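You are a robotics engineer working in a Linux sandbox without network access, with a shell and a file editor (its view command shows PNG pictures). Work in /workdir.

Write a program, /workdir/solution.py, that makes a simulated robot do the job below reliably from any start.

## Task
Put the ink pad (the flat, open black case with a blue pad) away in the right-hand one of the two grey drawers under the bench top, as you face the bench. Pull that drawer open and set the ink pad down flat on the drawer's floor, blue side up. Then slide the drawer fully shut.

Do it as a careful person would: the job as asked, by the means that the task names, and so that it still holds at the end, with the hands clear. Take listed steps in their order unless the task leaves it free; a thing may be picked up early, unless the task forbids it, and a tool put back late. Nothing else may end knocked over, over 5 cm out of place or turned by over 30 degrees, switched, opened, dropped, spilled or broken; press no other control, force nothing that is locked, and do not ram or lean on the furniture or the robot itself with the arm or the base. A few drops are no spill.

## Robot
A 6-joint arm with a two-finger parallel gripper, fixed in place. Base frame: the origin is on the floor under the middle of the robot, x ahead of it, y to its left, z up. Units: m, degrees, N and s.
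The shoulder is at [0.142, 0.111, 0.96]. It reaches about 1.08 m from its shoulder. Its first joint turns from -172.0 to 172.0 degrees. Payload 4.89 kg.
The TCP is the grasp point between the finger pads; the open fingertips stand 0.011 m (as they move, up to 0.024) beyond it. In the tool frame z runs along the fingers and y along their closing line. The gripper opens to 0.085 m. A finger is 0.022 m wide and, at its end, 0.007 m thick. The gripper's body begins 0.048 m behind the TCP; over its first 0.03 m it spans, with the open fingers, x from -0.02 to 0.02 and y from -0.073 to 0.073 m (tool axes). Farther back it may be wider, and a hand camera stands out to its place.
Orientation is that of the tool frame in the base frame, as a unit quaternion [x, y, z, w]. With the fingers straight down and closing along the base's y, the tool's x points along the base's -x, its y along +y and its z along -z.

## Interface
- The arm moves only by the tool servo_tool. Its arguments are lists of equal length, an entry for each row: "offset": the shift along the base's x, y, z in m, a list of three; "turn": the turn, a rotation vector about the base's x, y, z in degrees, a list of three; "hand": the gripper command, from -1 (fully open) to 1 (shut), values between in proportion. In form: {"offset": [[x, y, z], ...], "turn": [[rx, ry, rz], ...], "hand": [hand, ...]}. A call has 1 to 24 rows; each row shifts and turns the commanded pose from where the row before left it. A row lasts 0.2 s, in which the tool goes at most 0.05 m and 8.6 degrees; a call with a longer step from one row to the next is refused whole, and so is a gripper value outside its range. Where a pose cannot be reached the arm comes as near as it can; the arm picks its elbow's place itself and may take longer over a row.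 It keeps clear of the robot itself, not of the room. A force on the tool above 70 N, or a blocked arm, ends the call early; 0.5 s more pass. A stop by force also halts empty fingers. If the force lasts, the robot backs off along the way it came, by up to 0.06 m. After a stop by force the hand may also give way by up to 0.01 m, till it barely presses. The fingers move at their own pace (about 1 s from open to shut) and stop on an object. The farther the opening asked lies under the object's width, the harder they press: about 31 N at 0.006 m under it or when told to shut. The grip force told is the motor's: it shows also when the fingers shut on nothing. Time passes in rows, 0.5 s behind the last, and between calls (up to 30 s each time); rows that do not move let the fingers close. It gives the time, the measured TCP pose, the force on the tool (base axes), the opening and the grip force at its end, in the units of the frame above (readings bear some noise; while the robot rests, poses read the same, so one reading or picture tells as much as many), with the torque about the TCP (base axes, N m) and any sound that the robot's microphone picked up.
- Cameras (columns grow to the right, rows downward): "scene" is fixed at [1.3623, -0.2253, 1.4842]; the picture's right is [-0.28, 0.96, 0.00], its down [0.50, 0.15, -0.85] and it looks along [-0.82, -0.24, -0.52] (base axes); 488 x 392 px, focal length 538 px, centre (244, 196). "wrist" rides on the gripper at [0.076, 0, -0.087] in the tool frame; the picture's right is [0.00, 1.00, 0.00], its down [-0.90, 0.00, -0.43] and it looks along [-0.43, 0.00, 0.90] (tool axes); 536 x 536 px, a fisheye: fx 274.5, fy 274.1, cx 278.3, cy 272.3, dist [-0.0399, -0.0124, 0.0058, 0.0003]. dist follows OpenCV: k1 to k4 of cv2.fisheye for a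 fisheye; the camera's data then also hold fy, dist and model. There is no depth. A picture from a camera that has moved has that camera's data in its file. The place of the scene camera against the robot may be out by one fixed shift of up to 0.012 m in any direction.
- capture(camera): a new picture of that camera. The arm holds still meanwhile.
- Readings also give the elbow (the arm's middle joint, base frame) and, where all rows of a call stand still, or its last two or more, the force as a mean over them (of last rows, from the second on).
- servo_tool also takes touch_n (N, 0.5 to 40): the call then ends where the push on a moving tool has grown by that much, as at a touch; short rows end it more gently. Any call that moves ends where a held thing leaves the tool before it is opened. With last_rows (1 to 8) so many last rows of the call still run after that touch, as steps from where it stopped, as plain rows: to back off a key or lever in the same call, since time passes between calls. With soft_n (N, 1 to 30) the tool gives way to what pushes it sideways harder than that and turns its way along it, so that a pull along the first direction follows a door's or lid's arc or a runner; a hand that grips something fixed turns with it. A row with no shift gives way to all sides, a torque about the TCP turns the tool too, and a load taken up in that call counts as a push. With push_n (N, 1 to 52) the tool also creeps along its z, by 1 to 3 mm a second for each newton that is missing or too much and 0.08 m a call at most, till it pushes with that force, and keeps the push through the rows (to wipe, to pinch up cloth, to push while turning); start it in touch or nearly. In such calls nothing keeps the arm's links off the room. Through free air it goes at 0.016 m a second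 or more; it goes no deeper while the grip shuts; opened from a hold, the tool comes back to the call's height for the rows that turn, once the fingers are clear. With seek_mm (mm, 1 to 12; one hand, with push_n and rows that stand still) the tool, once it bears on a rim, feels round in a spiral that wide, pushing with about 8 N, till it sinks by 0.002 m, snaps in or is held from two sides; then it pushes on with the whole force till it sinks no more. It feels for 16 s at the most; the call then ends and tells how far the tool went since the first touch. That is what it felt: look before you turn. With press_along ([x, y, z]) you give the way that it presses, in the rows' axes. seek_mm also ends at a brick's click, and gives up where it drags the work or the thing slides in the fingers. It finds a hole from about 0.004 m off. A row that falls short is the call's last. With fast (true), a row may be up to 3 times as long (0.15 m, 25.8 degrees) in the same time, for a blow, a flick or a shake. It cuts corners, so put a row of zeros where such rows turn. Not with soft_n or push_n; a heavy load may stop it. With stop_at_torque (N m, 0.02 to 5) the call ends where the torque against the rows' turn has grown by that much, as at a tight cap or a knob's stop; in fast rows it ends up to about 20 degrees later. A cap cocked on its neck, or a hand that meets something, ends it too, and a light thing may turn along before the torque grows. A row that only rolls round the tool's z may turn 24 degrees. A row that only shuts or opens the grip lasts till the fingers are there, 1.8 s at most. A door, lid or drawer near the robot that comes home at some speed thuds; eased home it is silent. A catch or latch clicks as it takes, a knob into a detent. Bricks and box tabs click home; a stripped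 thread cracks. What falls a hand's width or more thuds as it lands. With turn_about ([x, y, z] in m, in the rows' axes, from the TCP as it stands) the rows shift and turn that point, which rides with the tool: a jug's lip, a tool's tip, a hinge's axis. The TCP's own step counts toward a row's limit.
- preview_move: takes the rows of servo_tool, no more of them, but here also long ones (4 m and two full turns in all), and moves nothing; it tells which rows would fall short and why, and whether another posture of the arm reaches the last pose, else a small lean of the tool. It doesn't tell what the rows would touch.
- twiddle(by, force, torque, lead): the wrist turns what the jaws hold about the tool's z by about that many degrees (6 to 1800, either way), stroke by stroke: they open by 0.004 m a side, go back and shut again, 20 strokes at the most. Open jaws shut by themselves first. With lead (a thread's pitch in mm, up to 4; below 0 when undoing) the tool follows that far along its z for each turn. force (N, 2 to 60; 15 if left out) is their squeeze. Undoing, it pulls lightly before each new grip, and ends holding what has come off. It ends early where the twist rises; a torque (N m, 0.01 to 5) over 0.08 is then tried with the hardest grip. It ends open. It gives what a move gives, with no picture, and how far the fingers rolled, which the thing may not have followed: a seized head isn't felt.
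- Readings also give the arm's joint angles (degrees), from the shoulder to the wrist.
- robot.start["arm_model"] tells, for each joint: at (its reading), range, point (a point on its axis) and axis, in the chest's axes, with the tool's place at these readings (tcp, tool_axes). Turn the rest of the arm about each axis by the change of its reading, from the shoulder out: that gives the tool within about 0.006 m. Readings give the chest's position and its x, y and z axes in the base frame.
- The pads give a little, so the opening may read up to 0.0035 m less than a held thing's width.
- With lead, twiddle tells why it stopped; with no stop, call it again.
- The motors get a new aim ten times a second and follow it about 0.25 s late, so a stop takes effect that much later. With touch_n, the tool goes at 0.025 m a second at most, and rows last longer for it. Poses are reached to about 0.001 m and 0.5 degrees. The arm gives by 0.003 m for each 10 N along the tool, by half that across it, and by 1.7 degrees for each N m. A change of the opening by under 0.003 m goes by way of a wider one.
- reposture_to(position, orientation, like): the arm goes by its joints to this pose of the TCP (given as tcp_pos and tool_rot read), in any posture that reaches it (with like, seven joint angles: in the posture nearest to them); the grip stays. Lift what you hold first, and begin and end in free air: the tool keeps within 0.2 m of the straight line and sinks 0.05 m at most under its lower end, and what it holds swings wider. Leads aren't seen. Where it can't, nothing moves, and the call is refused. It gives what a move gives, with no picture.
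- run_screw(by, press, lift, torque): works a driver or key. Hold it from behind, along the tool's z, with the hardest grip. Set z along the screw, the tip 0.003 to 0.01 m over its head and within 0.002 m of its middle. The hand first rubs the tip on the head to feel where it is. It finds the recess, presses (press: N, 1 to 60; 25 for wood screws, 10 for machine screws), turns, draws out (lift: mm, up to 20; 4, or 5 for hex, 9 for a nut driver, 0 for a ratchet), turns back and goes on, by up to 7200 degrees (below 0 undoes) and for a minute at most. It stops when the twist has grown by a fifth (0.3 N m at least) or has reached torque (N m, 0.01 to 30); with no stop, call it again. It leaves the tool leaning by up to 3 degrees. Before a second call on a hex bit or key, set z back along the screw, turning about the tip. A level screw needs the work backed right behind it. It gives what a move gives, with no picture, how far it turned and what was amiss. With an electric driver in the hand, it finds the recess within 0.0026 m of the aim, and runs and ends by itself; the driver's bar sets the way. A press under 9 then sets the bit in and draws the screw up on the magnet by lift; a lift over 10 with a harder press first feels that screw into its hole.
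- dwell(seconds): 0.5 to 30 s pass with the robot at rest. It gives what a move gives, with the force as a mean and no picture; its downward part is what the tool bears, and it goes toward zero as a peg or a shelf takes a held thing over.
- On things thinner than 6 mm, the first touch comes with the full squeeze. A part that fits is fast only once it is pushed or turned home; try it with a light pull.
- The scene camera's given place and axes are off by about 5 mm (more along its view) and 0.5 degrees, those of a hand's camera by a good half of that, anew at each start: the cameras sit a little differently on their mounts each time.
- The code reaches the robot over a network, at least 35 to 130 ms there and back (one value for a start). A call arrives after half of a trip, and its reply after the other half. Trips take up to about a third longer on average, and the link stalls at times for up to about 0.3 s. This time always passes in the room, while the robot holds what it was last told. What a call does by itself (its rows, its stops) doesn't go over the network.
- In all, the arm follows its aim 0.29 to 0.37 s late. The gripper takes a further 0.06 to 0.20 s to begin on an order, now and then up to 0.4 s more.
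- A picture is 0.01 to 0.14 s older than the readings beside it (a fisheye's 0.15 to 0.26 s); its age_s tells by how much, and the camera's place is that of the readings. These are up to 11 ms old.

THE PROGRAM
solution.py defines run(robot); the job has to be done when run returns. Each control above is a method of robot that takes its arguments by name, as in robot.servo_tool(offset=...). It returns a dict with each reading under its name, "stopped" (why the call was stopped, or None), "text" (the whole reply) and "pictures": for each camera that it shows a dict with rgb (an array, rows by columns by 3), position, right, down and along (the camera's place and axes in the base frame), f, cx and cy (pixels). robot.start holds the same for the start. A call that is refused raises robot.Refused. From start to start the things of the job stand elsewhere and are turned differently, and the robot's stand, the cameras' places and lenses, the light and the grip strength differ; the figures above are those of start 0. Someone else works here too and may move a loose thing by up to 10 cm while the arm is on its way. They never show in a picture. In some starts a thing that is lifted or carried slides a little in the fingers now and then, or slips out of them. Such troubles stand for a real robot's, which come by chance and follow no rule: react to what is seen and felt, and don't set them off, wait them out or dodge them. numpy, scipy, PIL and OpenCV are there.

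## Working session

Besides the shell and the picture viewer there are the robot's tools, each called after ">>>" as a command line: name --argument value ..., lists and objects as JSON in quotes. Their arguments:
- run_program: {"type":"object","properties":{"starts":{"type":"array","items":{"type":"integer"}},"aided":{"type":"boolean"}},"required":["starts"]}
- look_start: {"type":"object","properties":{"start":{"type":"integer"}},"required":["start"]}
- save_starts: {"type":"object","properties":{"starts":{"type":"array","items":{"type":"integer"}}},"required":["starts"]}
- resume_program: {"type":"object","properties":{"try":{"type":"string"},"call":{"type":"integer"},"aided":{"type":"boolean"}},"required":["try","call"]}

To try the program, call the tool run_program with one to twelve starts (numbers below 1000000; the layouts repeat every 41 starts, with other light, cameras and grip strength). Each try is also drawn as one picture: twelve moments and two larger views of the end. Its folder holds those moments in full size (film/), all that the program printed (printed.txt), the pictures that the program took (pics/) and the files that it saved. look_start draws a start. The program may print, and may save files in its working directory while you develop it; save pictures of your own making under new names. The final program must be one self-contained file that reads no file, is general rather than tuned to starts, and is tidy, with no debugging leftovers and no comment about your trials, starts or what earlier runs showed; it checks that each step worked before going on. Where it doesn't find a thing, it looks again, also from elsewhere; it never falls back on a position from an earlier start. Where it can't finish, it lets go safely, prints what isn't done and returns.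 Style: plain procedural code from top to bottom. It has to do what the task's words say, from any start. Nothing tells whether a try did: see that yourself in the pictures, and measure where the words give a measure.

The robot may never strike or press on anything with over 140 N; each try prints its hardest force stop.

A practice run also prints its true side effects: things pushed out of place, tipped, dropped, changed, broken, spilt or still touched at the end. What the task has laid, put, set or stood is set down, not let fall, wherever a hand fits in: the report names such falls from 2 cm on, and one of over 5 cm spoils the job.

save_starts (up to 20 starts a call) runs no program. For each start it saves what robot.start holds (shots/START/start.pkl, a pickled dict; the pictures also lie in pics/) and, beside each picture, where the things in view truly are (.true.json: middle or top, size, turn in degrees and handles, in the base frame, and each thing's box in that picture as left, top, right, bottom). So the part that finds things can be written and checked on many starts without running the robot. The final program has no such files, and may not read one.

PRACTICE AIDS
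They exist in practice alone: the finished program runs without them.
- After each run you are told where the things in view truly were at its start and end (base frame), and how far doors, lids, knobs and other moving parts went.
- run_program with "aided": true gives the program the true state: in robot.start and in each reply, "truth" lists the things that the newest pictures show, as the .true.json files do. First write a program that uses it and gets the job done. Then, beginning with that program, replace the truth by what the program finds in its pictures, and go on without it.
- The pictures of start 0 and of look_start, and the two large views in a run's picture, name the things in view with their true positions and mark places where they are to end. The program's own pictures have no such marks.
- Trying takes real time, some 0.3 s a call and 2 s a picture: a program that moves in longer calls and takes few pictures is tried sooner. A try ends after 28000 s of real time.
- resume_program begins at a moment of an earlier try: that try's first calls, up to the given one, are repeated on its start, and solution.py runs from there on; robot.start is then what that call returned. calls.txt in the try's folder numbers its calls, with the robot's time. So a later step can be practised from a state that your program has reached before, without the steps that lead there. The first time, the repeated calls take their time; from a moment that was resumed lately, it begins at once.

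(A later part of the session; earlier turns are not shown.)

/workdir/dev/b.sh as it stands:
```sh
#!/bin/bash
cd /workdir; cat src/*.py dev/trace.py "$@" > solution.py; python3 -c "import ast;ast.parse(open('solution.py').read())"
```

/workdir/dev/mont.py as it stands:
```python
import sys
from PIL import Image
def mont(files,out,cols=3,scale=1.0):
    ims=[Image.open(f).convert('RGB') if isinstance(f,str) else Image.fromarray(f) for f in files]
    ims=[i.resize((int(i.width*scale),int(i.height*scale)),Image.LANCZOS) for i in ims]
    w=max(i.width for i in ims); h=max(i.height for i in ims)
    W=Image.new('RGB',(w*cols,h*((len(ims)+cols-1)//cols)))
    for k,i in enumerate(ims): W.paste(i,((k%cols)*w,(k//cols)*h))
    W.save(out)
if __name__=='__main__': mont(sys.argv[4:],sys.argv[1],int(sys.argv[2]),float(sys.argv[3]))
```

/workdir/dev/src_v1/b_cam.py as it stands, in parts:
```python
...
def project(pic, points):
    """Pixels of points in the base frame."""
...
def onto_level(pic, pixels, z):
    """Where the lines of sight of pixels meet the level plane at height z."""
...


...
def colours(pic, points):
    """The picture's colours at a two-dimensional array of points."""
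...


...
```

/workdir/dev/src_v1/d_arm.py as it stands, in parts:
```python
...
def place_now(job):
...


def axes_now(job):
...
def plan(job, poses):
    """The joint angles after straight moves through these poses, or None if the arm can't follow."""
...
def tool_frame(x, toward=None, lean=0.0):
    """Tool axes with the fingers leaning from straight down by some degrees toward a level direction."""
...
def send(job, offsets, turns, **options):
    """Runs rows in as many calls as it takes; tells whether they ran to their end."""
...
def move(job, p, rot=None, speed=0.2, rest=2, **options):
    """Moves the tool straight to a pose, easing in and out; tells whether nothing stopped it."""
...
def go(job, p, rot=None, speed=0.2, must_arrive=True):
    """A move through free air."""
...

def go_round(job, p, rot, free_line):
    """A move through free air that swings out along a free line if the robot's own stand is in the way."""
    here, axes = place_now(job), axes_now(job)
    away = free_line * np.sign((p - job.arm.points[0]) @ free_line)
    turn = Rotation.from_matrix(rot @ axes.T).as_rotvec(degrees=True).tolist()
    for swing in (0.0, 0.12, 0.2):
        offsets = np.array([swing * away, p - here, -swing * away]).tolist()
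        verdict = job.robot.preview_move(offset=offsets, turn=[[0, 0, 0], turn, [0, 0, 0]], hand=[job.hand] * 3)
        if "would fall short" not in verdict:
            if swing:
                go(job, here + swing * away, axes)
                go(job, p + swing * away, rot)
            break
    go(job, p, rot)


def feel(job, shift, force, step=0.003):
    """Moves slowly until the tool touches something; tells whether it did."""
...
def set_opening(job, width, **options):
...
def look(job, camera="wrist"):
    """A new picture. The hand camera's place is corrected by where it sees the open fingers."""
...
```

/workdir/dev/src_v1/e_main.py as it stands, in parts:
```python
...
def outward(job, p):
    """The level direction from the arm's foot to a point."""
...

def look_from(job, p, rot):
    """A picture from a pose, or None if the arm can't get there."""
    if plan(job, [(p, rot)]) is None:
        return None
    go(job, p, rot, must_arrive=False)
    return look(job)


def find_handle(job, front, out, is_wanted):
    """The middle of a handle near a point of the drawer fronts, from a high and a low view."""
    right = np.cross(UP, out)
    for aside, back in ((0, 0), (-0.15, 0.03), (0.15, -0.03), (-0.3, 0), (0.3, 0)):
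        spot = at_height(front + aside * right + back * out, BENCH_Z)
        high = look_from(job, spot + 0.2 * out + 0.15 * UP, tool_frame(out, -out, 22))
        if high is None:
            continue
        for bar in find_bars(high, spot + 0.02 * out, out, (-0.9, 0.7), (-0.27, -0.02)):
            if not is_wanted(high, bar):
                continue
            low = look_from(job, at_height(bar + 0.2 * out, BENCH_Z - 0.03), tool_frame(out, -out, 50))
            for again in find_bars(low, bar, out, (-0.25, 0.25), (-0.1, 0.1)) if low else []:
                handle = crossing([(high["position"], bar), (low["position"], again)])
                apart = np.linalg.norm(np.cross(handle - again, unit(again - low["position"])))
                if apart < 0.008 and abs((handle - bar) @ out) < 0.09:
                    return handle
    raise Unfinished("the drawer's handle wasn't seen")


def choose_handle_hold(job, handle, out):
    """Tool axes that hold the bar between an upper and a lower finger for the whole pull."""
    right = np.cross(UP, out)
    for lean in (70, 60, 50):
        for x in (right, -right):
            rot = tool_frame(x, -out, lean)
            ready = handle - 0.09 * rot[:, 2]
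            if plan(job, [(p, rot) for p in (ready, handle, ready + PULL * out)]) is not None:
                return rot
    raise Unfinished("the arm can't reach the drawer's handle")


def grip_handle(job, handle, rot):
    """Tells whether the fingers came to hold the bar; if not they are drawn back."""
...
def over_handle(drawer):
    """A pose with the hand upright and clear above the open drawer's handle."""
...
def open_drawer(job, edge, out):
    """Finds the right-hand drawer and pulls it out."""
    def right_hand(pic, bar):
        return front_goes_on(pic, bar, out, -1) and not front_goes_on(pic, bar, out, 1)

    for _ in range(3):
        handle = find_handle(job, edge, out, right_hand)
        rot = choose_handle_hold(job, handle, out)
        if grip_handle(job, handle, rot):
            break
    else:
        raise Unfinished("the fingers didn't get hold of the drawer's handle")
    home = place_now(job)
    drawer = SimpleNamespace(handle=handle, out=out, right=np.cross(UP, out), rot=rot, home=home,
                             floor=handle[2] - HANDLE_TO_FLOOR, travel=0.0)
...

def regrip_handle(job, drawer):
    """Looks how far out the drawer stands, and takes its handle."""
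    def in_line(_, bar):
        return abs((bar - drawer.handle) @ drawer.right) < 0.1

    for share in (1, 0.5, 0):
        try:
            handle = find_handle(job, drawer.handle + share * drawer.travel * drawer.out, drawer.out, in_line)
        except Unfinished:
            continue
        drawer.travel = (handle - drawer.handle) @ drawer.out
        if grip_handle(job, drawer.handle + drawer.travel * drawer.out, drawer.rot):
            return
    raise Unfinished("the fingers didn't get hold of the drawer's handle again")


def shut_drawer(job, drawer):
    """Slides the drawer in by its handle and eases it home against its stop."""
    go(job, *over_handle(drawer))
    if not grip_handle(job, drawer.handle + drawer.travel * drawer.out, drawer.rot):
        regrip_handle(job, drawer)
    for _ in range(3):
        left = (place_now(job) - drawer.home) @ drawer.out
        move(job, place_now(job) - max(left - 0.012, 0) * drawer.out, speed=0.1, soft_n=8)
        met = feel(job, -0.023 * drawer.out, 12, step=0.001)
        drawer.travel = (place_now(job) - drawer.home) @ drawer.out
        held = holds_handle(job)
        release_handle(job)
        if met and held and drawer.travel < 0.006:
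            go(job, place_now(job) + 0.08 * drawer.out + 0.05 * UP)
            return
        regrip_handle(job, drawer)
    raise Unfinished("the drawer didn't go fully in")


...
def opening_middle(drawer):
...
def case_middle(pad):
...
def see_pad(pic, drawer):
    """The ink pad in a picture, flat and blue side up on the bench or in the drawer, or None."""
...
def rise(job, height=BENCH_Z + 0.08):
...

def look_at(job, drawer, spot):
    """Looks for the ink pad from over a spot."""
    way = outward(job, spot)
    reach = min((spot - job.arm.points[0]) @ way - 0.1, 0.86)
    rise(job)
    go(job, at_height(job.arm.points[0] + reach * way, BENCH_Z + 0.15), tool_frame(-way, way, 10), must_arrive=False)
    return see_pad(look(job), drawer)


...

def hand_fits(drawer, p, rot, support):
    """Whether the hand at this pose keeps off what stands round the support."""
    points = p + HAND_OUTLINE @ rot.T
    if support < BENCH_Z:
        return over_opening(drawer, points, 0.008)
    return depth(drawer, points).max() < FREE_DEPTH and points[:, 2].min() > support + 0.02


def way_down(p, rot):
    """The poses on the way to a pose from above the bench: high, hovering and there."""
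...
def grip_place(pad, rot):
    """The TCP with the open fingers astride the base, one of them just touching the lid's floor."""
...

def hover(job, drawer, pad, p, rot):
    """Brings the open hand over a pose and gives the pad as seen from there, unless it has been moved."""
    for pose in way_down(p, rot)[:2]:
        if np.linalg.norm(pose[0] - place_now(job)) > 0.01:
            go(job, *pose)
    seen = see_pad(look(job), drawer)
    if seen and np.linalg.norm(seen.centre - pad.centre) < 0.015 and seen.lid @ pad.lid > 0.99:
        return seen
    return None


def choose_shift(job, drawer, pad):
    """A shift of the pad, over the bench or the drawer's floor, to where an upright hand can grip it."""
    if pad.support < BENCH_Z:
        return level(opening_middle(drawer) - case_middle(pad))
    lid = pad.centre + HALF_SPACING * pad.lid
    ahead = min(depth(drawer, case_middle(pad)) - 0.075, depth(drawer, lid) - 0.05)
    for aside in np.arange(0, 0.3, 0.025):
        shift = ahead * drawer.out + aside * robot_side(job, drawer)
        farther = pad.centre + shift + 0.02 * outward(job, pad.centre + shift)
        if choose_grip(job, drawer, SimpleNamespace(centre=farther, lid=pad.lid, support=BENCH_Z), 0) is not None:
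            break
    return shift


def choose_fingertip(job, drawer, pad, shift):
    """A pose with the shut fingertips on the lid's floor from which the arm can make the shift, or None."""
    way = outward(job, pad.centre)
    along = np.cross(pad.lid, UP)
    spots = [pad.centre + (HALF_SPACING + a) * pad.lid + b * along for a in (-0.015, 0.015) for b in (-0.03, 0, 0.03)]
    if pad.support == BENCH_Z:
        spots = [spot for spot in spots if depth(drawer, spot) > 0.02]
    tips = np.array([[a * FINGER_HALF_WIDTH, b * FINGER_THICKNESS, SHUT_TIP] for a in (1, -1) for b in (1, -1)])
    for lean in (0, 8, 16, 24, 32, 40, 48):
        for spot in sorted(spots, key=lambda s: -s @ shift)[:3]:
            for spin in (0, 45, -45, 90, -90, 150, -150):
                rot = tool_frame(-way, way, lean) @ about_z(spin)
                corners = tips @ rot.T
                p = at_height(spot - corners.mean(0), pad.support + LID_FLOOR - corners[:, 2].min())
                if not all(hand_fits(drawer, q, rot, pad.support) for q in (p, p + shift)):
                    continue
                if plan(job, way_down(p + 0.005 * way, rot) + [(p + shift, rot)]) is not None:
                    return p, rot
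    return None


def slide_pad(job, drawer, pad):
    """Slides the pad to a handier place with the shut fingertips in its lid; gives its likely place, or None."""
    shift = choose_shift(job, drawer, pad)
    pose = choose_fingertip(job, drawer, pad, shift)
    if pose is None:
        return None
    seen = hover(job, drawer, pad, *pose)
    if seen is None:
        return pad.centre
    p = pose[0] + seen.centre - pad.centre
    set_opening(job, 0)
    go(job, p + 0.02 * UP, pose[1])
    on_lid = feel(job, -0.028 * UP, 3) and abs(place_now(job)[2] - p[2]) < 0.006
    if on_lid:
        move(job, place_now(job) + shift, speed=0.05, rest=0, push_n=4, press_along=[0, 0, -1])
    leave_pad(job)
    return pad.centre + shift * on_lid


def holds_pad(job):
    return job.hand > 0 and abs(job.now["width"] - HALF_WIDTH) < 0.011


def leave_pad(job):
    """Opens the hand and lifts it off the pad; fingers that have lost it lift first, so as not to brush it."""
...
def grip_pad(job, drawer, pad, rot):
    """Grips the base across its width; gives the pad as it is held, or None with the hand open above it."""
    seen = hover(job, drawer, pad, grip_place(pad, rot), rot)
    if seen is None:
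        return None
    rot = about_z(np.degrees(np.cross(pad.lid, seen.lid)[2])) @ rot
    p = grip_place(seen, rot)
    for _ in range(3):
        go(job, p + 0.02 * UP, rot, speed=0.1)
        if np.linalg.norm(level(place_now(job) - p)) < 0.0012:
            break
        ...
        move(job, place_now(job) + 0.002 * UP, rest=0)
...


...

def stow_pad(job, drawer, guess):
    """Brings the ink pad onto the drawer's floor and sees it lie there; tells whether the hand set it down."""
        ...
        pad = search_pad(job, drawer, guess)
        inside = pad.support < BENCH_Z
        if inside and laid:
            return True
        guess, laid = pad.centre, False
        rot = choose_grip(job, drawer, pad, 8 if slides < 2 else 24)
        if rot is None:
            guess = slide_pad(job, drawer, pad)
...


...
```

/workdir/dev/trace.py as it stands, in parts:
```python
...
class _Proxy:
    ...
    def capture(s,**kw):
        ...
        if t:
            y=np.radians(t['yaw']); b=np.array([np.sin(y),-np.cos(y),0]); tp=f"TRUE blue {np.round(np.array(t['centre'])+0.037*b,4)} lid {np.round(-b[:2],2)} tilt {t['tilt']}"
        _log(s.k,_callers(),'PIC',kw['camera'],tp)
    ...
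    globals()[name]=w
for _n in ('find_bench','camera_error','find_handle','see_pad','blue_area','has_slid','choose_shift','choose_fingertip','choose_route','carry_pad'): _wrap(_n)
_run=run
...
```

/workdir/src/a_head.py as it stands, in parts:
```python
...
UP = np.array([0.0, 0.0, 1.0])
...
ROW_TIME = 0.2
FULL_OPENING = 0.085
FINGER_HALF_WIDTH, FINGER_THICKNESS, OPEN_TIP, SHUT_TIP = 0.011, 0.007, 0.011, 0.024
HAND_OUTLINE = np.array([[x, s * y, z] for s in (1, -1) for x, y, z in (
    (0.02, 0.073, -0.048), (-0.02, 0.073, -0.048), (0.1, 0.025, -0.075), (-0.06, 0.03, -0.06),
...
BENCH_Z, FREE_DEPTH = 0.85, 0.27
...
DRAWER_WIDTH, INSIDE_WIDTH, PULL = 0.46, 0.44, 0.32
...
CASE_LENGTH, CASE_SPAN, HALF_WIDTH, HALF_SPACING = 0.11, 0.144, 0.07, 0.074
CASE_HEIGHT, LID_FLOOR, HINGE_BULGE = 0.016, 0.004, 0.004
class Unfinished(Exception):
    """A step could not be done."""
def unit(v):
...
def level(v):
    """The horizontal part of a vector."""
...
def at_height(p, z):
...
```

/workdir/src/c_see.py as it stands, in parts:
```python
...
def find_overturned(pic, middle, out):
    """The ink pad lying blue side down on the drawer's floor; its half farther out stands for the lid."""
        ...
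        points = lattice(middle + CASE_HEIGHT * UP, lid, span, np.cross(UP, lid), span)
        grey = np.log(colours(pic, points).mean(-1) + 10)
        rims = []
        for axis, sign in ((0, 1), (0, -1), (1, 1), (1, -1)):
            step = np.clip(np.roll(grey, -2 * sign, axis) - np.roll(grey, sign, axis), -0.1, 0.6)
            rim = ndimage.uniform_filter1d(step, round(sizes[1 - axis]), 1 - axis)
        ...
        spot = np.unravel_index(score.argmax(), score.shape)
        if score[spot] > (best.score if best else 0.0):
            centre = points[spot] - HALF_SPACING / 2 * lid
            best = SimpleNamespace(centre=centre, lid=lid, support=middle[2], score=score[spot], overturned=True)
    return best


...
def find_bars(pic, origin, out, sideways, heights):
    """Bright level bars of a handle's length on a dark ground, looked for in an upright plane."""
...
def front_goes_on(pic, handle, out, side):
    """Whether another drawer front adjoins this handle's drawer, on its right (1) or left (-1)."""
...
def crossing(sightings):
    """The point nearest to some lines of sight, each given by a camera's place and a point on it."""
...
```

View /workdir/dev/v.png

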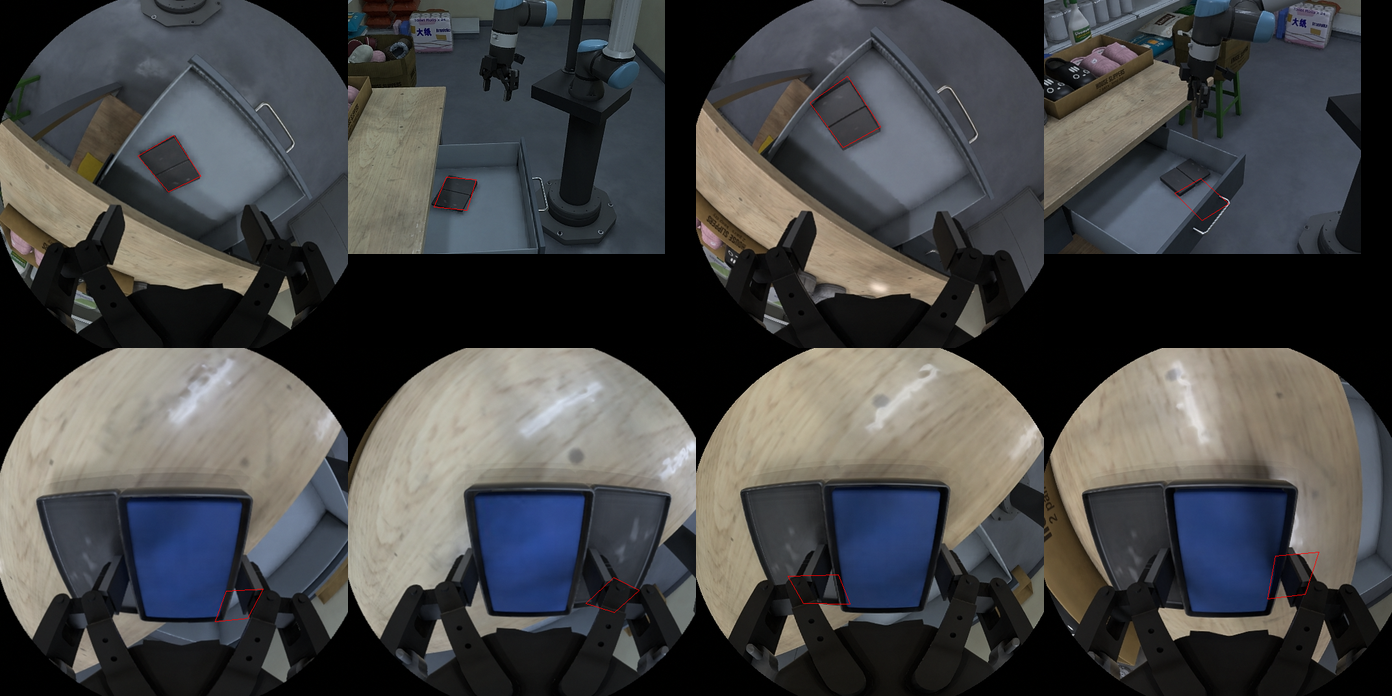

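```bash
cd /workdir && python3 - <<'EOF'
s=open('src/c_see.py').read()
s=s.replace("step = np.clip(np.roll(grey, -2 * sign, axis) - np.roll(grey, sign, axis), -0.1, 0.6)",
"step = np.clip(np.roll(grey, -3 * sign, axis) - np.roll(grey, 2 * sign, axis), -0.1, 0.6)")
s=s.replace("grey = np.log(colours(pic, points).mean(-1) + 10)\n        rims","grey = cv2.GaussianBlur(np.log(colours(pic, points).mean(-1) + 10), (0, 0), 1)\n        rims")
s=s.replace("(best.score if best else 0.0)","(best.score if best else 0.3)")
s=s.replace("support=middle[2], score=score[spot], overturned=True)","support=middle[2], score=score[spot], overturned=True)")
open('src/c_see.py','w').write(s)

s=open('src/e_main.py').read()
# handle search
a=s.index('def look_from'); b=s.index('def choose_handle_hold')
s=s[:a]+'''def look_from(job, p, rot):
    """A picture from a pose before the drawers, or None if the arm can't get there."""
    if plan(job, [(p, rot)]) is None:
        return None
    go_round(job, p, rot, rot[:, 1], must_arrive=False)
    return look(job) if np.linalg.norm(place_now(job) - p) < 0.05 else None


def sight_bars(job, front, out):
    """Handles seen from above, near a point of the drawer fronts: each with its picture."""
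    for aside, back in ((0, 0), (-0.15, 0.03), (0.15, -0.03), (-0.3, 0), (0.3, 0)):
        spot = at_height(front + aside * np.cross(UP, out) + back * out, BENCH_Z)
        pic = look_from(job, spot + 0.2 * out + 0.15 * UP, tool_frame(out, -out, 22))
        for bar in find_bars(pic, spot + 0.02 * out, out, (-0.9, 0.7), (-0.27, -0.02)) if pic else []:
            yield pic, bar


def find_handle(job, edge, out):
    """The middle of the right-hand drawer's handle, from a high and a low view."""
    for high, bar in sight_bars(job, edge, out):
        if front_goes_on(high, bar, out, 1) or not front_goes_on(high, bar, out, -1):
            continue
        low = look_from(job, at_height(bar + 0.2 * out, BENCH_Z - 0.03), tool_frame(out, -out, 50))
        for again in find_bars(low, bar, out, (-0.25, 0.25), (-0.1, 0.1)) if low else []:
            handle = crossing([(high["position"], bar), (low["position"], again)])
            apart = np.linalg.norm(np.cross(handle - again, unit(again - low["position"])))
            if apart < 0.008 and abs((handle - bar) @ out) < 0.09:
                return handle
    raise Unfinished("the drawer's handle wasn't seen")


'''+s[b:]
s=s.replace('''    def right_hand(pic, bar):
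        return front_goes_on(pic, bar, out, -1) and not front_goes_on(pic, bar, out, 1)

''','').replace("find_handle(job, edge, out, right_hand)","find_handle(job, edge, out)")
a=s.index('def regrip_handle'); b=s.index('def shut_drawer')
s=s[:a]+'''def regrip_handle(job, drawer):
    """Looks how far out the drawer stands, and takes its handle."""
    for share in (1, 0.5, 0):
        for pic, bar in sight_bars(job, drawer.handle + share * drawer.travel * drawer.out, drawer.out):
            moved = onto_level(pic, project(pic, bar), drawer.handle[2]) - drawer.handle
            if abs(moved @ drawer.right) < 0.03 and -0.02 < moved @ drawer.out < PULL + 0.08:
                drawer.travel = moved @ drawer.out
                go_round(job, *over_handle(drawer), drawer.right)
                if grip_handle(job, drawer.handle + drawer.travel * drawer.out, drawer.rot):
                    return
    raise Unfinished("the fingers didn't get hold of the drawer's handle again")


'''+s[b:]
# looking
a=s.index('def look_at'); b=s.index('def hand_fits')
s=s[:a]+'''def look_at(job, spot):
    """A picture of a spot on the bench or in the drawer, from above."""
    way = outward(job, spot)
    reach = min((spot - job.arm.points[0]) @ way - 0.1, 0.86)
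    rise(job)
    go(job, at_height(job.arm.points[0] + reach * way, BENCH_Z + 0.15), tool_frame(-way, way, 10), must_arrive=False)
    return look(job)


def see_in_drawer(job, drawer):
    """The ink pad as seen from over the drawer, whichever side is up, or None."""
    pic = look_at(job, opening_middle(drawer))
    return see_pad(pic, drawer) or find_overturned(pic, opening_middle(drawer), drawer.out)


def search_pad(job, drawer, guess):
    """Looks for the ink pad where it should be, then in the drawer and along the bench."""
    for spot in [guess] + [drawer.handle - 0.14 * drawer.out + s * drawer.right for s in (0.1, 0.35, -0.15)]:
        pad = see_pad(look_at(job, spot), drawer)
        if pad is None:
            afar = see_pad(look(job, "scene"), drawer)
            pad = see_pad(look_at(job, afar.centre), drawer) if afar else see_in_drawer(job, drawer)
        if pad:
            return pad
    raise Unfinished("the ink pad wasn't seen lying on the bench or in the drawer")


'''+s[b:]
s=s.replace("p = at_height(spot - corners.mean(0), pad.support + LID_FLOOR - corners[:, 2].min())",
"p = at_height(spot - corners.mean(0), face - corners[:, 2].min())")
s=s.replace("    tips = np.array([[a * FINGER_HALF_WIDTH","    face = pad.support + (CASE_HEIGHT - 0.003 if pad.overturned else LID_FLOOR)\n    tips = np.array([[a * FINGER_HALF_WIDTH")
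a=s.index('def slide_pad'); b=s.index('def holds_pad')
s=s[:a]+'''def touch_down(job, p, rot):
    """Lowers the fingertips onto what lies at a pose; tells whether they met it at about that height."""
    go(job, p + 0.02 * UP, rot)
    return feel(job, -0.028 * UP, 3) and abs(place_now(job)[2] - p[2]) < 0.006


def drag(job, shift, rot=None, force=4):
    """Moves the fingertips while they bear down on the pad."""
    move(job, place_now(job) + shift, rot, speed=0.05, rest=0, push_n=force, press_along=[0, 0, -1])


def slide_pad(job, drawer, pad):
    """Slides the pad to a handier place with the shut fingertips on its lid; gives its likely place, or None."""
    shift = choose_shift(job, drawer, pad)
    pose = choose_fingertip(job, drawer, pad, shift)
    if pose is None:
        return None
    come_over(job, *pose)
    seen = pad if pad.overturned else still_there(job, drawer, pad)
    if seen is None:
        return pad.centre
    set_opening(job, 0)
    on_lid = touch_down(job, pose[0] + seen.centre - pad.centre, pose[1])
    if on_lid:
        drag(job, shift)
    leave_pad(job)
    return pad.centre + shift * on_lid


'''+s[b:]
a=s.index('def hover'); b=s.index('def choose_shift')
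s=s[:a]+'''def come_over(job, p, rot):
    """Brings the hand down from above the bench to hover over a pose."""
    for pose in way_down(p, rot)[:2]:
        if np.linalg.norm(pose[0] - place_now(job)) > 0.01:
            go(job, *pose)


def still_there(job, drawer, pad):
    """The pad as seen now, unless it has been moved."""
    seen = see_pad(look(job), drawer)
    if seen and np.linalg.norm(seen.centre - pad.centre) < 0.015 and seen.lid @ pad.lid > 0.99:
        return seen
    return None


'''+s[b:]
s=s.replace("    seen = hover(job, drawer, pad, grip_place(pad, rot), rot)\n","    come_over(job, grip_place(pad, rot), rot)\n    seen = still_there(job, drawer, pad)\n")
new='''def square_up(job, drawer, pad):
    """Lays the overturned pad along the drawer's width, with room behind its base; gives the way to the base."""
    middle = opening_middle(drawer) + (CASE_HEIGHT + OPEN_TIP) * UP
    start = at_height(case_middle(pad), middle[2])
    side = drawer.right * np.sign(pad.lid @ drawer.right)
    for sign in (1, -1):
        rot, square = tool_frame(sign * pad.lid), tool_frame(sign * side)
        if hand_fits(drawer, start, rot, drawer.floor) and plan(job, way_down(start, rot) + [(middle, square)]) is not None:
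            break
    else:
        return None
    come_over(job, start, rot)
    if not touch_down(job, start, rot):
        return None
    drag(job, level(middle - start), square, 8)
    heights = []
    for sign in (1, -1):
        go(job, place_now(job) + 0.02 * UP)
        touch_down(job, middle + sign * 0.05 * side, square)
        heights.append(place_now(job)[2])
    way = side if heights[0] > heights[1] else -side
    go(job, place_now(job) + 0.02 * UP)
    if touch_down(job, middle + HALF_SPACING / 2 * way, square):
        drag(job, -0.04 * way)
    return way


def page_turn(pivot, way, sign):
    """Poses in which the lower finger comes under the lid's edge and takes it up and over the base's far edge."""
    poses = []
    for angle, radius, lean in [(0, 0.16, 32), (0, 0.135, 32)] + [(a, 0.135 - a / 7000, 32 - 0.3 * max(a - 20, 0)) for a in range(8, 113, 8)]:
        rot = tool_frame(sign * np.cross(UP, way), way, lean)
        tip = pivot + radius * (np.sin(np.radians(angle)) * UP - np.cos(np.radians(angle)) * way) + 0.004 * UP
        poses.append((tip - rot @ [0, -np.sign(rot[:, 1] @ way) * FULL_OPENING / 2, OPEN_TIP], rot))
    return poses


def turn_over(job, drawer, pad, way):
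    """Turns the overturned pad like a page, by its lid, which stands a little off the floor."""
    way = pad.lid * np.sign(pad.lid @ way)
    pivot = at_height(case_middle(pad) + CASE_SPAN / 2 * way, drawer.floor)
    for sign in (1, -1):
        poses = page_turn(pivot, way, sign)
        if plan(job, way_down(*poses[0]) + poses[1::3]) is not None:
            come_over(job, *poses[0])
            if touch_down(job, *poses[0]):
                steps = list(zip(poses, poses[1:]))
                send(job, [q - p for (p, _), (q, _) in steps],
                     [Rotation.from_matrix(b @ a.T).as_rotvec(degrees=True) for (_, a), (_, b) in steps], touch_n=15)
            return


def right_pad(job, drawer, pad):
    """Works toward getting a pad that lies blue side down in the drawer blue side up again."""
    print("The ink pad lies blue side down in the drawer.")
    if np.linalg.norm(choose_shift(job, drawer, pad)) > 0.03:
        slide_pad(job, drawer, pad)
        pad = see_in_drawer(job, drawer)
    way = square_up(job, drawer, pad) if pad and pad.overturned else None
    pad = way is not None and see_in_drawer(job, drawer)
    if pad and pad.overturned and abs(pad.lid @ way) > 0.97:
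        turn_over(job, drawer, pad, way)


def stow_pad('''
s=s.replace("def stow_pad(",new)
s=s.replace('''        inside = pad.support < BENCH_Z
        if inside and laid:''','''        inside = pad.support < BENCH_Z
        if pad.overturned:
            right_pad(job, drawer, pad)
            guess, laid = opening_middle(drawer), False
            continue
        if inside and laid:''')
open('src/e_main.py','w').write(s)

s=open('src/d_arm.py').read()
s=s.replace("def go_round(job, p, rot, free_line):","def go_round(job, p, rot, free_line, must_arrive=True):")
s=s.replace('''                go(job, here + swing * away, axes)
                go(job, p + swing * away, rot)
            break
    go(job, p, rot)''','''                go(job, here + swing * away, axes)
                go(job, p + swing * away, rot)
            break
    go(job, p, rot, must_arrive=must_arrive)''')
open('src/d_arm.py','w').write(s)
s=open('dev/trace.py').read()
s=s.replace("'choose_route','carry_pad')","'choose_route','carry_pad','find_overturned','square_up')")
s=s.replace("tp=f\"TRUE blue","tp=f\"TRUE c {t['centre']} blue")
open('dev/trace.py','w').write(s)
EOF
cat > dev/e9.py <<'EOF'

# practice only: let the pad go with its middle just past the bench edge, once
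_carry_to=carry_to; _done=[False]
def carry_to(job,p,rot,speed):
    if speed>0.2 and not _done[0]:
        _done[0]=True
        d=level(p-place_now(job)); k=int(abs(p[0])*1e5)%3
        out=_D[0].out
        move(job,place_now(job)+d*(0.085+0.008*k)/(d@out),rot,speed); set_opening(job,FULL_OPENING); return False
    return _carry_to(job,p,rot,speed)
_D=[None]; _stow=stow_pad
def stow_pad(job,drawer,guess):
    _D[0]=drawer; return _stow(job,drawer,guess)
EOF
dev/b.sh dev/e9.py
```

```text
(no output)
```

>>> run_program --starts '[102,105,108,120]' --aided true

```text
start 102: the program ran to its end; ended at 181 s after 142 calls; force stops 0; side effects: ink pad tipped; ink pad was dropped, not set down; ink pad was let fall 18 cm into its place; picture: runs/022_start102/film.png
truly, at the start (base frame, m): right bench drawer middle [0.561, -0.823, 0.691], slid to 0.0 (shut 0.0, open 0.38); ink pad middle [0.488, -0.797, 0.858], turned -118.0 degrees
truly, at the end (base frame, m): right bench drawer middle [0.561, -0.504, 0.691], slid to 0.3185 (shut 0.0, open 0.38); ink pad middle [0.532, -0.605, 0.661], turned 83.0 degrees; right bench drawer inside top [0.561, -0.593, 0.653], turned 180.0 degrees
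truly, parts that move: right bench drawer slides from 0 (shut) to 380 (open) mm: 0 at the start, 0 to 318.5 on the way, 318.5 at the end
The ink pad lies blue side down in the drawer.
The ink pad lies blue side down in the drawer.
The ink pad lies blue side down in the drawer.
The ink pad lies blue side down in the drawer.
The ink pad lies blue side down in the drawer.
The ink pad lies blue side down in the drawer.
The ink pad lies blue side down in the drawer.
The ink pad lies blue side down in the drawer.
The ink pad lies blue side down in the drawer.
The ink pad lies blue side down in the drawer.
The ink pad lies blue side down in the drawer.
The ink pad lies blue side down in the drawer.
The ink pad lies blue side down in the drawer.
The ink pad lies blue side down in the drawer.
The ink pad lies blue side down in the drawer.
Not done: set the ink pad down in it, shut the drawer (the ink pad couldn't be gripped and carried).

start 105: the program ran to its end; ended at 1433 s after 603 calls; force stops 0; side effects: ink pad tipped; ink pad was dropped, not set down; picture: runs/022_start105/film.png
truly, at the start (base frame, m): right bench drawer middle [1.049, -0.185, 0.691], slid to 0.0 (shut 0.0, open 0.38); ink pad middle [0.943, -0.229, 0.858], turned 179.0 degrees
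truly, at the end (base frame, m): right bench drawer middle [0.824, 0.041, 0.691], slid to 0.3191 (shut 0.0, open 0.38); ink pad middle [0.808, 0.019, 0.661], turned -45.0 degrees; right bench drawer inside top [0.886, -0.021, 0.653], turned -135.0 degrees
truly, parts that move: right bench drawer slides from 0 (shut) to 380 (open) mm: 0 at the start, 0 to 319.8 on the way, 319.1 at the end
The ink pad lies blue side down in the drawer.
The ink pad lies blue side down in the drawer.
The ink pad lies blue side down in the drawer.
The ink pad lies blue side down in the drawer.
The ink pad lies blue side down in the drawer.
The ink pad lies blue side down in the drawer.
The ink pad lies blue side down in the drawer.
The ink pad lies blue side down in the drawer.
The ink pad lies blue side down in the drawer.
The ink pad lies blue side down in the drawer.
The ink pad lies blue side down in the drawer.
The ink pad lies blue side down in the drawer.
The ink pad lies blue side down in the drawer.
The ink pad lies blue side down in the drawer.
The ink pad lies blue side down in the drawer.
Not done: set the ink pad down in it, shut the drawer (the ink pad couldn't be gripped and carried).

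start 108: the program ran to its end; ended at 1071 s after 519 calls; force stops 0; side effects: ink pad tipped; ink pad was dropped, not set down; picture: runs/022_start108/film.png
truly, at the start (base frame, m): right bench drawer middle [0.611, -0.772, 0.691], slid to 0.0 (shut 0.0, open 0.38); ink pad middle [0.574, -0.672, 0.858], turned -110.0 degrees
truly, at the end (base frame, m): right bench drawer middle [0.611, -0.455, 0.691], slid to 0.3176 (shut 0.0, open 0.38); ink pad middle [0.655, -0.455, 0.661], turned 89.0 degrees; right bench drawer inside top [0.612, -0.543, 0.653], turned 180.0 degrees
truly, parts that move: right bench drawer slides from 0 (shut) to 380 (open) mm: 0 at the start, 0 to 317.9 on the way, 317.6 at the end
The ink pad lies blue side down in the drawer.
The ink pad lies blue side down in the drawer.
The ink pad lies blue side down in the drawer.
The ink pad lies blue side down in the drawer.
The ink pad lies blue side down in the drawer.
The ink pad lies blue side down in the drawer.
The ink pad lies blue side down in the drawer.
The ink pad lies blue side down in the drawer.
The ink pad lies blue side down in the drawer.
The ink pad lies blue side down in the drawer.
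The ink pad lies blue side down in the drawer.
The ink pad lies blue side down in the drawer.
The ink pad lies blue side down in the drawer.
The ink pad lies blue side down in the drawer.
Not done: set the ink pad down in it, shut the drawer (the ink pad couldn't be gripped and carried).

start 120: the program ran to its end; ended at 1231 s after 482 calls; force stops 0; side effects: ink pad tipped; picture: runs/022_start120/film.png
truly, at the start (base frame, m): right bench drawer middle [0.943, -0.22, 0.691], slid to 0.0 (shut 0.0, open 0.38); ink pad middle [0.849, -0.268, 0.858], turned -52.0 degrees
truly, at the end (base frame, m): right bench drawer middle [0.717, 0.006, 0.691], slid to 0.3199 (shut 0.0, open 0.38); ink pad middle [0.744, 0.025, 0.661], turned 135.0 degrees; right bench drawer inside top [0.78, -0.056, 0.653], turned -135.0 degrees
truly, parts that move: right bench drawer slides from 0 (shut) to 380 (open) mm: 0 at the start, 0 to 320.4 on the way, 319.9 at the end
The ink pad lies blue side down in the drawer.
The ink pad lies blue side down in the drawer.
The ink pad lies blue side down in the drawer.
The ink pad lies blue side down in the drawer.
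The ink pad lies blue side down in the drawer.
The ink pad lies blue side down in the drawer.
The ink pad lies blue side down in the drawer.
The ink pad lies blue side down in the drawer.
The ink pad lies blue side down in the drawer.
The ink pad lies blue side down in the drawer.
The ink pad lies blue side down in the drawer.
The ink pad lies blue side down in the drawer.
The ink pad lies blue side down in the drawer.
The ink pad lies blue side down in the drawer.
The ink pad lies blue side down in the drawer.
Not done: set the ink pad down in it, shut the drawer (the ink pad couldn't be gripped and carried).
```

```bash
cd /workdir && cat > dev/tr.py <<'EOF'
import sys,re
L=open(f'/workdir/runs/{sys.argv[1]}/trace.txt').read().split('\n')
a=next(i for i,l in enumerate(L) if sys.argv[2] in l); n=int(sys.argv[3]); skip=sys.argv[4:] 
for l in L[a:a+n]:
    if any(k in l for k in skip): continue
    l=re.sub(r'array|np\.float\d+|namespace|, support=.*?\)|stopped in |the force on the tool changed by as much.*','',l); l=re.sub(r' +',' ',l); l=re.sub(r' t \d+\.\d','',l); l=re.sub(r'blue \[.*?\] ','',l)
    print(l[:170])
EOF
python3 dev/tr.py 022_start105 "= find_overturned" 48 "go<rise" "go<look_at" "see_pad None"; echo; python3 dev/tr.py 022_start102 "= find_overturned" 12 "go<rise" "go<look_at" "see_pad None"
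```

```text
 = find_overturned (centre=([ 0.7592, -0.1577, 0.6686]), lid=([0.6688, 0.7434, 0. ]), score=(0.810535), overturned=True) (0.85s)
 = choose_shift [0.0376 0.1719 0. ] (0.00s)
 = choose_shift [0.0376 0.1719 0. ] (0.00s)
 = choose_fingertip (([ 0.7932, -0.0707, 0.6903]), ([[ 0.22 , 0.966 , 0.1358], [ 0.9755, -0.2179, -0.0306], [-0. , 0.1392, -0.9903]])) (0.03s)
41 go<come_over [0.7936, -0.071, 0.9296] F [-0.1, 0.0, -0.0] w 0.0851 J [-16, 33, 80, 122, 89, 86] 
42 go<come_over [0.7937, -0.07, 0.7354] F [0.1, -0.0, -0.1] w 0.0851 J [-16, 48, 87, 143, 89, 86] 
43 set_opening<slide_pad [0.7937, -0.07, 0.7355] F [-0.1, 0.0, -0.1] w 0.0 J [-16, 48, 87, 143, 89, 86] 
44 go<touch_down [0.7929, -0.0706, 0.7096] F [0.1, -0.2, 0.2] w 0.0 J [-16, 51, 87, 145, 89, 86] 
45 feel<touch_down [0.7937, -0.0708, 0.693] F [-0.2, 0.4, 0.2] w 0.0 J [-16, 52, 86, 147, 89, 86] row 9: 
46 drag<slide_pad [0.8308, 0.0996, 0.693] F [-0.2, 0.1, 4.3] w 0.0 J [-2, 56, 77, 141, 91, 100] 
47 go<leave_pad [0.8307, 0.1008, 0.7316] F [-0.1, -0.1, 0.5] w 0.0 J [-2, 53, 77, 138, 91, 100] 
48 set_opening<leave_pad [0.8307, 0.1008, 0.7316] F [-0.3, -0.1, -0.0] w 0.0848 J [-2, 53, 77, 138, 91, 100] 
51 look_at<see_in_drawer PIC wrist TRUE c [0.828, 0.037, 0.661] lid [0.67 0.74] tilt 180
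 = find_overturned (centre=([0.7971, 0.01 , 0.6686]), lid=([0.6688, 0.7434, 0. ]), score=(0.9588898), overturned=True) (0.72s)
52 go<come_over [0.8215, 0.0376, 0.9306] F [0.0, 0.1, -0.1] w 0.0848 J [-7, 40, 66, 106, 89, 124] 
53 go<come_over [0.8222, 0.0363, 0.7236] F [0.4, -0.1, 0.1] w 0.0848 J [-7, 54, 74, 128, 89, 124] 
54 go<touch_down [0.8226, 0.0387, 0.6999] F [-0.0, 0.0, -0.2] w 0.0848 J [-7, 56, 74, 130, 89, 124] 
55 feel<touch_down [0.8232, 0.0383, 0.6799] F [-0.3, -0.5, 0.4] w 0.0848 J [-7, 58, 74, 132, 89, 124] row 10: 
56 drag<square_up [0.8233, 0.0422, 0.6794] F [-1.6, -1.1, 8.7] w 0.0857 J [-6, 58, 73, 132, 90, 127] 
57 go<square_up [0.8226, 0.0425, 0.6951] F [0.3, -0.1, -0.1] w 0.0848 J [-6, 56, 74, 130, 90, 127] 
58 go<touch_down [0.857, 0.0772, 0.6997] F [0.0, 0.2, -0.0] w 0.0848 J [-4, 60, 64, 125, 90, 130] 
59 feel<touch_down [0.857, 0.0785, 0.6801] F [0.8, -0.3, 0.9] w 0.0848 J [-4, 62, 64, 126, 90, 130] row 9: 
60 go<square_up [0.8568, 0.0782, 0.7] F [-0.2, 0.1, -0.1] w 0.0848 J [-4, 60, 64, 125, 90, 130] 
61 go<touch_down [0.7864, 0.0055, 0.7004] F [-0.4, -0.3, 0.2] w 0.0848 J [-10, 52, 82, 134, 89, 124] 
62 feel<touch_down [0.7868, 0.0054, 0.6757] F [-0.2, -0.2, 0.8] w 0.0848 J [-10, 54, 82, 137, 89, 124] row 10: 
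63 go<square_up [0.786, 0.0056, 0.6953] F [-0.0, 0.1, 0.3] w 0.0848 J [-10, 52, 82, 135, 89, 124] 
64 go<touch_down [0.8475, 0.0684, 0.7001] F [0.3, -0.2, 0.3] w 0.0848 J [-4, 59, 67, 126, 89, 130] 
65 feel<touch_down [0.8483, 0.0679, 0.68] F [-0.4, 0.6, -0.6] w 0.0848 J [-4, 61, 67, 128, 90, 129] row 9: 
66 drag<square_up [0.8203, 0.0402, 0.6798] F [1.1, 0.0, 5.1] w 0.0853 J [-7, 57, 74, 132, 89, 127] 
 = square_up [ 0.7068 0.7074 -0. ] (0.14s)
69 look_at<see_in_drawer PIC wrist TRUE c [0.803, 0.013, 0.661] lid [0.69 0.72] tilt 180
 = find_overturned (centre=([ 0.7722, -0.012 , 0.6686]), lid=([0.7068, 0.7074, 0. ]), score=(0.88152003), overturned=True) (0.81s)
70 go<come_over [0.7574, -0.0274, 0.9305] F [0.3, -0.1, -0.1] w 0.0847 J [-23, 26, 99, 138, 60, 24] 
71 go<come_over [0.7572, -0.0273, 0.7331] F [0.2, 0.0, 0.0] w 0.0847 J [-23, 46, 103, 162, 60, 24] 
72 go<touch_down [0.7576, -0.0258, 0.7087] F [0.2, 0.2, 0.2] w 0.0847 J [-23, 49, 103, 165, 60, 25] 
73 feel<touch_down [0.7573, -0.0256, 0.6875] F [-0.1, 0.1, 1.3] w 0.0847 J [-23, 51, 102, 167, 60, 25] row 10: 
74 turn_over<right_pad [0.9093, 0.1275, 0.7808] F [1.1, 0.3, 0.1] w 0.0847 J [-1, 60, 51, 115, 87, 43] 
77 look_at<search_pad PIC wrist TRUE c [0.811, 0.021, 0.661] lid [0.71 0.71] tilt 180
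78 search_pad<stow_pad PIC scene TRUE c [0.811, 0.021, 0.661] lid [0.71 0.71] tilt 180

 = find_overturned (centre=([ 0.5654, -0.61 , 0.6679]), lid=([-0.9876, 0.1567, 0. ]), score=(0.81293344), overturned=True) (0.78s)
 = choose_shift [0.0313 0.1014 0. ] (0.00s)
 = choose_shift [0.0313 0.1014 0. ] (0.00s)
 = choose_fingertip None (0.04s)
42 look_at<see_in_drawer PIC wrist TRUE c [0.532, -0.605, 0.661] lid [-0.99 0.12] tilt 180
 = find_overturned (centre=([ 0.5654, -0.61 , 0.6679]), lid=([-0.9876, 0.1567, 0. ]), score=(0.80713874), overturned=True) (0.79s)
 = square_up None (0.00s)
44 look_at<search_pad PIC wrist TRUE c [0.532, -0.605, 0.661] lid [-0.99 0.12] tilt 180
```

```bash
cd /workdir && cat > dev/e10.py <<'EOF'

def run(robot):
    robot=_Proxy(robot)
    job=SimpleNamespace(robot=robot,now=robot.start,hand=-1.0,camera_shift=np.zeros(3))
    print([k for k in robot.start])
    way=unit([1,1,0])
    def step(u,z,n=3,**k):
        send(job,[(u*way+z*UP)/n]*n+[np.zeros(3)]*2,np.zeros((n+2,3)),**k); look(job)
    look(job)
    step(0.02,0)
    step(0.01,0)
    step(0.004,0.004)
    step(0.004,0.006)
    step(0.006,0.012)
    step(0.01,0.02)
    look(job,'scene')
EOF
dev/b.sh dev/e10.py
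```

```text
(no output)
```

>>> resume_program --try "022_start105" --call 73 --aided true

```text
start 105: the program ran to its end; ended at 157 s after 14 calls; force stops 0; side effects: ink pad tipped; ink pad was dropped, not set down; picture: runs/023_start105/film.png
truly, at the start (base frame, m): right bench drawer middle [1.049, -0.185, 0.691], slid to 0.0 (shut 0.0, open 0.38); ink pad middle [0.943, -0.229, 0.858], turned 179.0 degrees
truly, at the end (base frame, m): right bench drawer middle [0.824, 0.041, 0.691], slid to 0.3192 (shut 0.0, open 0.38); ink pad middle [0.8, 0.048, 0.661], turned -40.0 degrees; right bench drawer inside top [0.886, -0.021, 0.653], turned -135.0 degrees
truly, parts that move: right bench drawer slides from 0 (shut) to 380 (open) mm: 0 at the start, 0 to 319.2 on the way, 319.2 at the end
['stopped', 'text', 'clock', 'tcp_pos', 'tool_rot', 'contact_force', 'wrist_torque', 'width', 'gripper_force', 'joint angles', 'elbow', "joints allow a turn about the tool's z of", 'chest position', 'chest axes', 'stopped in row 10', 'truth', 'pictures', 'arm_model']
```

```bash
cd /workdir && python3 dev/tr.py 023_start105 "PIC" 20; ls runs/023_start105/pics/*.png; python3 dev/mont.py dev/v.png 4 0.65 $(ls runs/023_start105/pics/*.png | tail -8)
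```

```text
1 run<<module> PIC wrist TRUE c [0.789, 0.036, 0.661] lid [0.66 0.75] tilt 180
2 step<run [0.7723, -0.0102, 0.6882] F [-0.1, 0.2, 0.0] w 0.085 J [-21, 52, 99, 166, 60, 27] 
3 step<run PIC wrist TRUE c [0.789, 0.036, 0.661] lid [0.66 0.75] tilt 180
4 step<run [0.7803, -0.0028, 0.6878] F [-0.2, 0.0, -0.0] w 0.085 J [-20, 53, 98, 166, 60, 28] 
5 step<run PIC wrist TRUE c [0.792, 0.04, 0.661] lid [0.66 0.75] tilt 180
6 step<run [0.7829, -0.0003, 0.691] F [0.1, -0.1, 0.0] w 0.085 J [-20, 53, 98, 165, 60, 28] 
7 step<run PIC wrist TRUE c [0.796, 0.044, 0.661] lid [0.66 0.75] tilt 180
8 step<run [0.7857, 0.0023, 0.6972] F [0.1, 0.3, -0.4] w 0.085 J [-20, 52, 97, 165, 61, 28] 
9 step<run PIC wrist TRUE c [0.799, 0.047, 0.664] lid [0.64 0.77] tilt 177
10 step<run [0.7901, 0.0062, 0.709] F [-0.1, 0.2, 0.0] w 0.085 J [-19, 51, 97, 164, 61, 29] 
11 step<run PIC wrist TRUE c [0.8, 0.048, 0.661] lid [0.64 0.77] tilt 180
12 step<run [0.7968, 0.0138, 0.7297] F [-0.0, -0.0, 0.2] w 0.085 J [-18, 49, 96, 161, 61, 30] 
13 step<run PIC wrist TRUE c [0.8, 0.048, 0.661] lid [0.64 0.77] tilt 180
14 run<<module> PIC scene TRUE c [0.8, 0.048, 0.661] lid [0.64 0.77] tilt 180

runs/023_start105/pics/095_wrist.png
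runs/023_start105/pics/097_wrist.png
runs/023_start105/pics/099_wrist.png
runs/023_start105/pics/102_wrist.png
runs/023_start105/pics/104_wrist.png
runs/023_start105/pics/106_wrist.png
runs/023_start105/pics/108_wrist.png
runs/023_start105/pics/109_scene.png
```

View /workdir/dev/v.png

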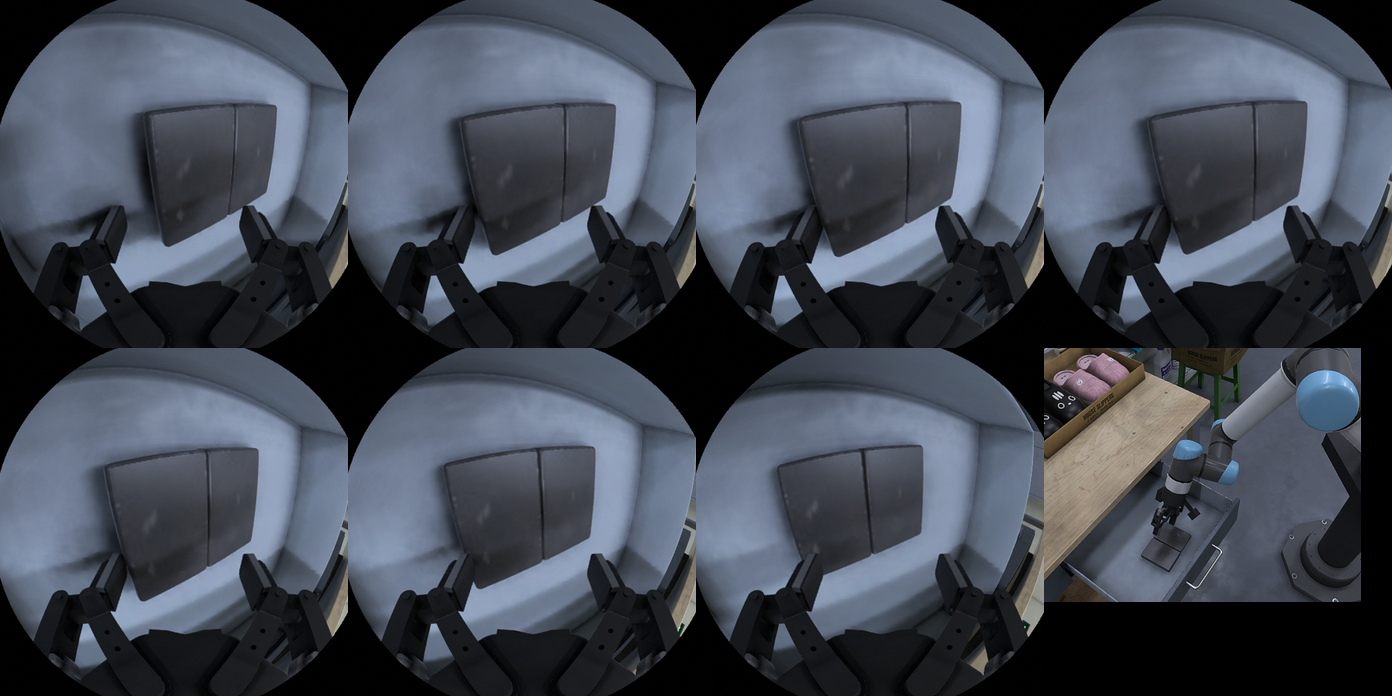

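```bash
cd /workdir && python3 - <<'EOF'
s=open('src/e_main.py').read()
a=s.index('def square_up'); b=s.index('def stow_pad')
s=s[:a]+'''def square_up(job, drawer, pad):
    """Lays the overturned pad along the drawer's width in its middle; gives the way to its base, or None."""
    middle = opening_middle(drawer) + (CASE_HEIGHT + OPEN_TIP) * UP
    start = at_height(case_middle(pad), middle[2])
    side = drawer.right * np.sign(pad.lid @ drawer.right)
    for sign in (1, -1):
        rot, square = tool_frame(sign * pad.lid), tool_frame(sign * side)
        if hand_fits(drawer, start, rot, drawer.floor) and plan(job, way_down(start, rot) + [(middle, square)]) is not None:
            break
    else:
        return None
    come_over(job, start, rot)
    if not touch_down(job, start, rot):
        return None
    drag(job, level(middle - start), square, 8)
    heights = []
    for sign in (1, -1):
        go(job, place_now(job) + 0.02 * UP)
        touch_down(job, middle + sign * 0.055 * side, square)
        heights.append(place_now(job)[2])
    if abs(heights[0] - heights[1]) < 0.002:
        return None
    return side if heights[0] > heights[1] else -side


def turning_poses(drawer, way, x):
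    """The hand's poses for tipping the pad up against the side wall, and for laying it down the other way."""
    corner = opening_middle(drawer) + INSIDE_WIDTH / 2 * way

    def lower_tip_at(back, height, lean):
        rot = tool_frame(x, way, lean)
        tip = [0, -np.sign(rot[:, 1] @ way) * FORK / 2, FORK_TIP]
        return corner - back * way + height * UP - rot @ tip, rot

    start = lower_tip_at((INSIDE_WIDTH + CASE_SPAN) / 2 + 0.012, 0.004, 35)
    arc = []
    for share in np.linspace(0, 1, 13):
        angle, radius = np.radians(2 + 55 * share), CASE_SPAN - 0.003 - 0.015 * share ** 1.5
        arc.append(lower_tip_at(radius * np.cos(angle), radius * np.sin(angle), 35 - 15 * share ** 2))
    across = [(corner - back * way + height * UP, tool_frame(x, way, lean))
              for back, height, lean in ((0.1, 0.165, 10), (0.2, 0.165, -10), (0.28, 0.125, -45))]
    return start, arc, across


def turn_over(job, drawer, way):
    """Hooks a finger under the overturned pad's lid, tips it up against the wall, and lays it down blue side up."""
    for x in (drawer.out, -drawer.out):
        start, arc, across = turning_poses(drawer, way, x)
        if plan(job, way_down(*start) + arc[::4] + across) is not None:
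            break
    else:
        return
    rise(job)
    set_opening(job, FORK)
    come_over(job, *start)
    if touch_down(job, *start):
        move(job, place_now(job) + 0.001 * UP, rest=0)
        if feel(job, level(arc[0][0] - start[0]) + 0.012 * way, 4, step=0.005):
            turns = [Rotation.from_matrix(b @ a.T).as_rotvec(degrees=True) for (_, a), (_, b) in zip(arc, arc[1:])]
            if send(job, np.diff([p for p, _ in arc], axis=0), turns, touch_n=20):
                look(job)
                set_opening(job, 0)
                look(job)
                if job.now["width"] > 0.003 and all(move(job, p, rot, 0.1, rest=0) for p, rot in across):
                    feel(job, -0.04 * UP, 2)
                    look(job)
                    set_opening(job, FORK)
                    feel(job, 0.06 * way - 0.055 * UP, 3, step=0.005)
    go(job, place_now(job) - 0.04 * axes_now(job)[:, 2], speed=0.1)
    rise(job)
    set_opening(job, FULL_OPENING)


def right_pad(job, drawer, pad):
    """Works toward getting a pad that lies blue side down in the drawer blue side up again."""
    print("The ink pad lies blue side down in the drawer.")
    if np.linalg.norm(choose_shift(job, drawer, pad)) > 0.03:
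        slide_pad(job, drawer, pad)
        pad = see_in_drawer(job, drawer)
    way = square_up(job, drawer, pad) if pad and pad.overturned else None
    if way is not None:
        turn_over(job, drawer, way)


'''+s[b:]
open('src/e_main.py','w').write(s)
s=open('src/a_head.py').read()
s=s.replace("FULL_OPENING = 0.085\n","FULL_OPENING = 0.085\nFORK, FORK_TIP = 0.05, 0.021\n")
open('src/a_head.py','w').write(s)
EOF
cat >> dev/e9.py <<'EOF'
_rp=right_pad; _k=[0]
def right_pad(job,drawer,pad):
    _k[0]+=1
    if _k[0]>LIMIT: raise Unfinished('dev limit')
    return _rp(job,drawer,pad)
LIMIT=1
EOF
dev/b.sh dev/e9.py
```

```text
(no output)
```

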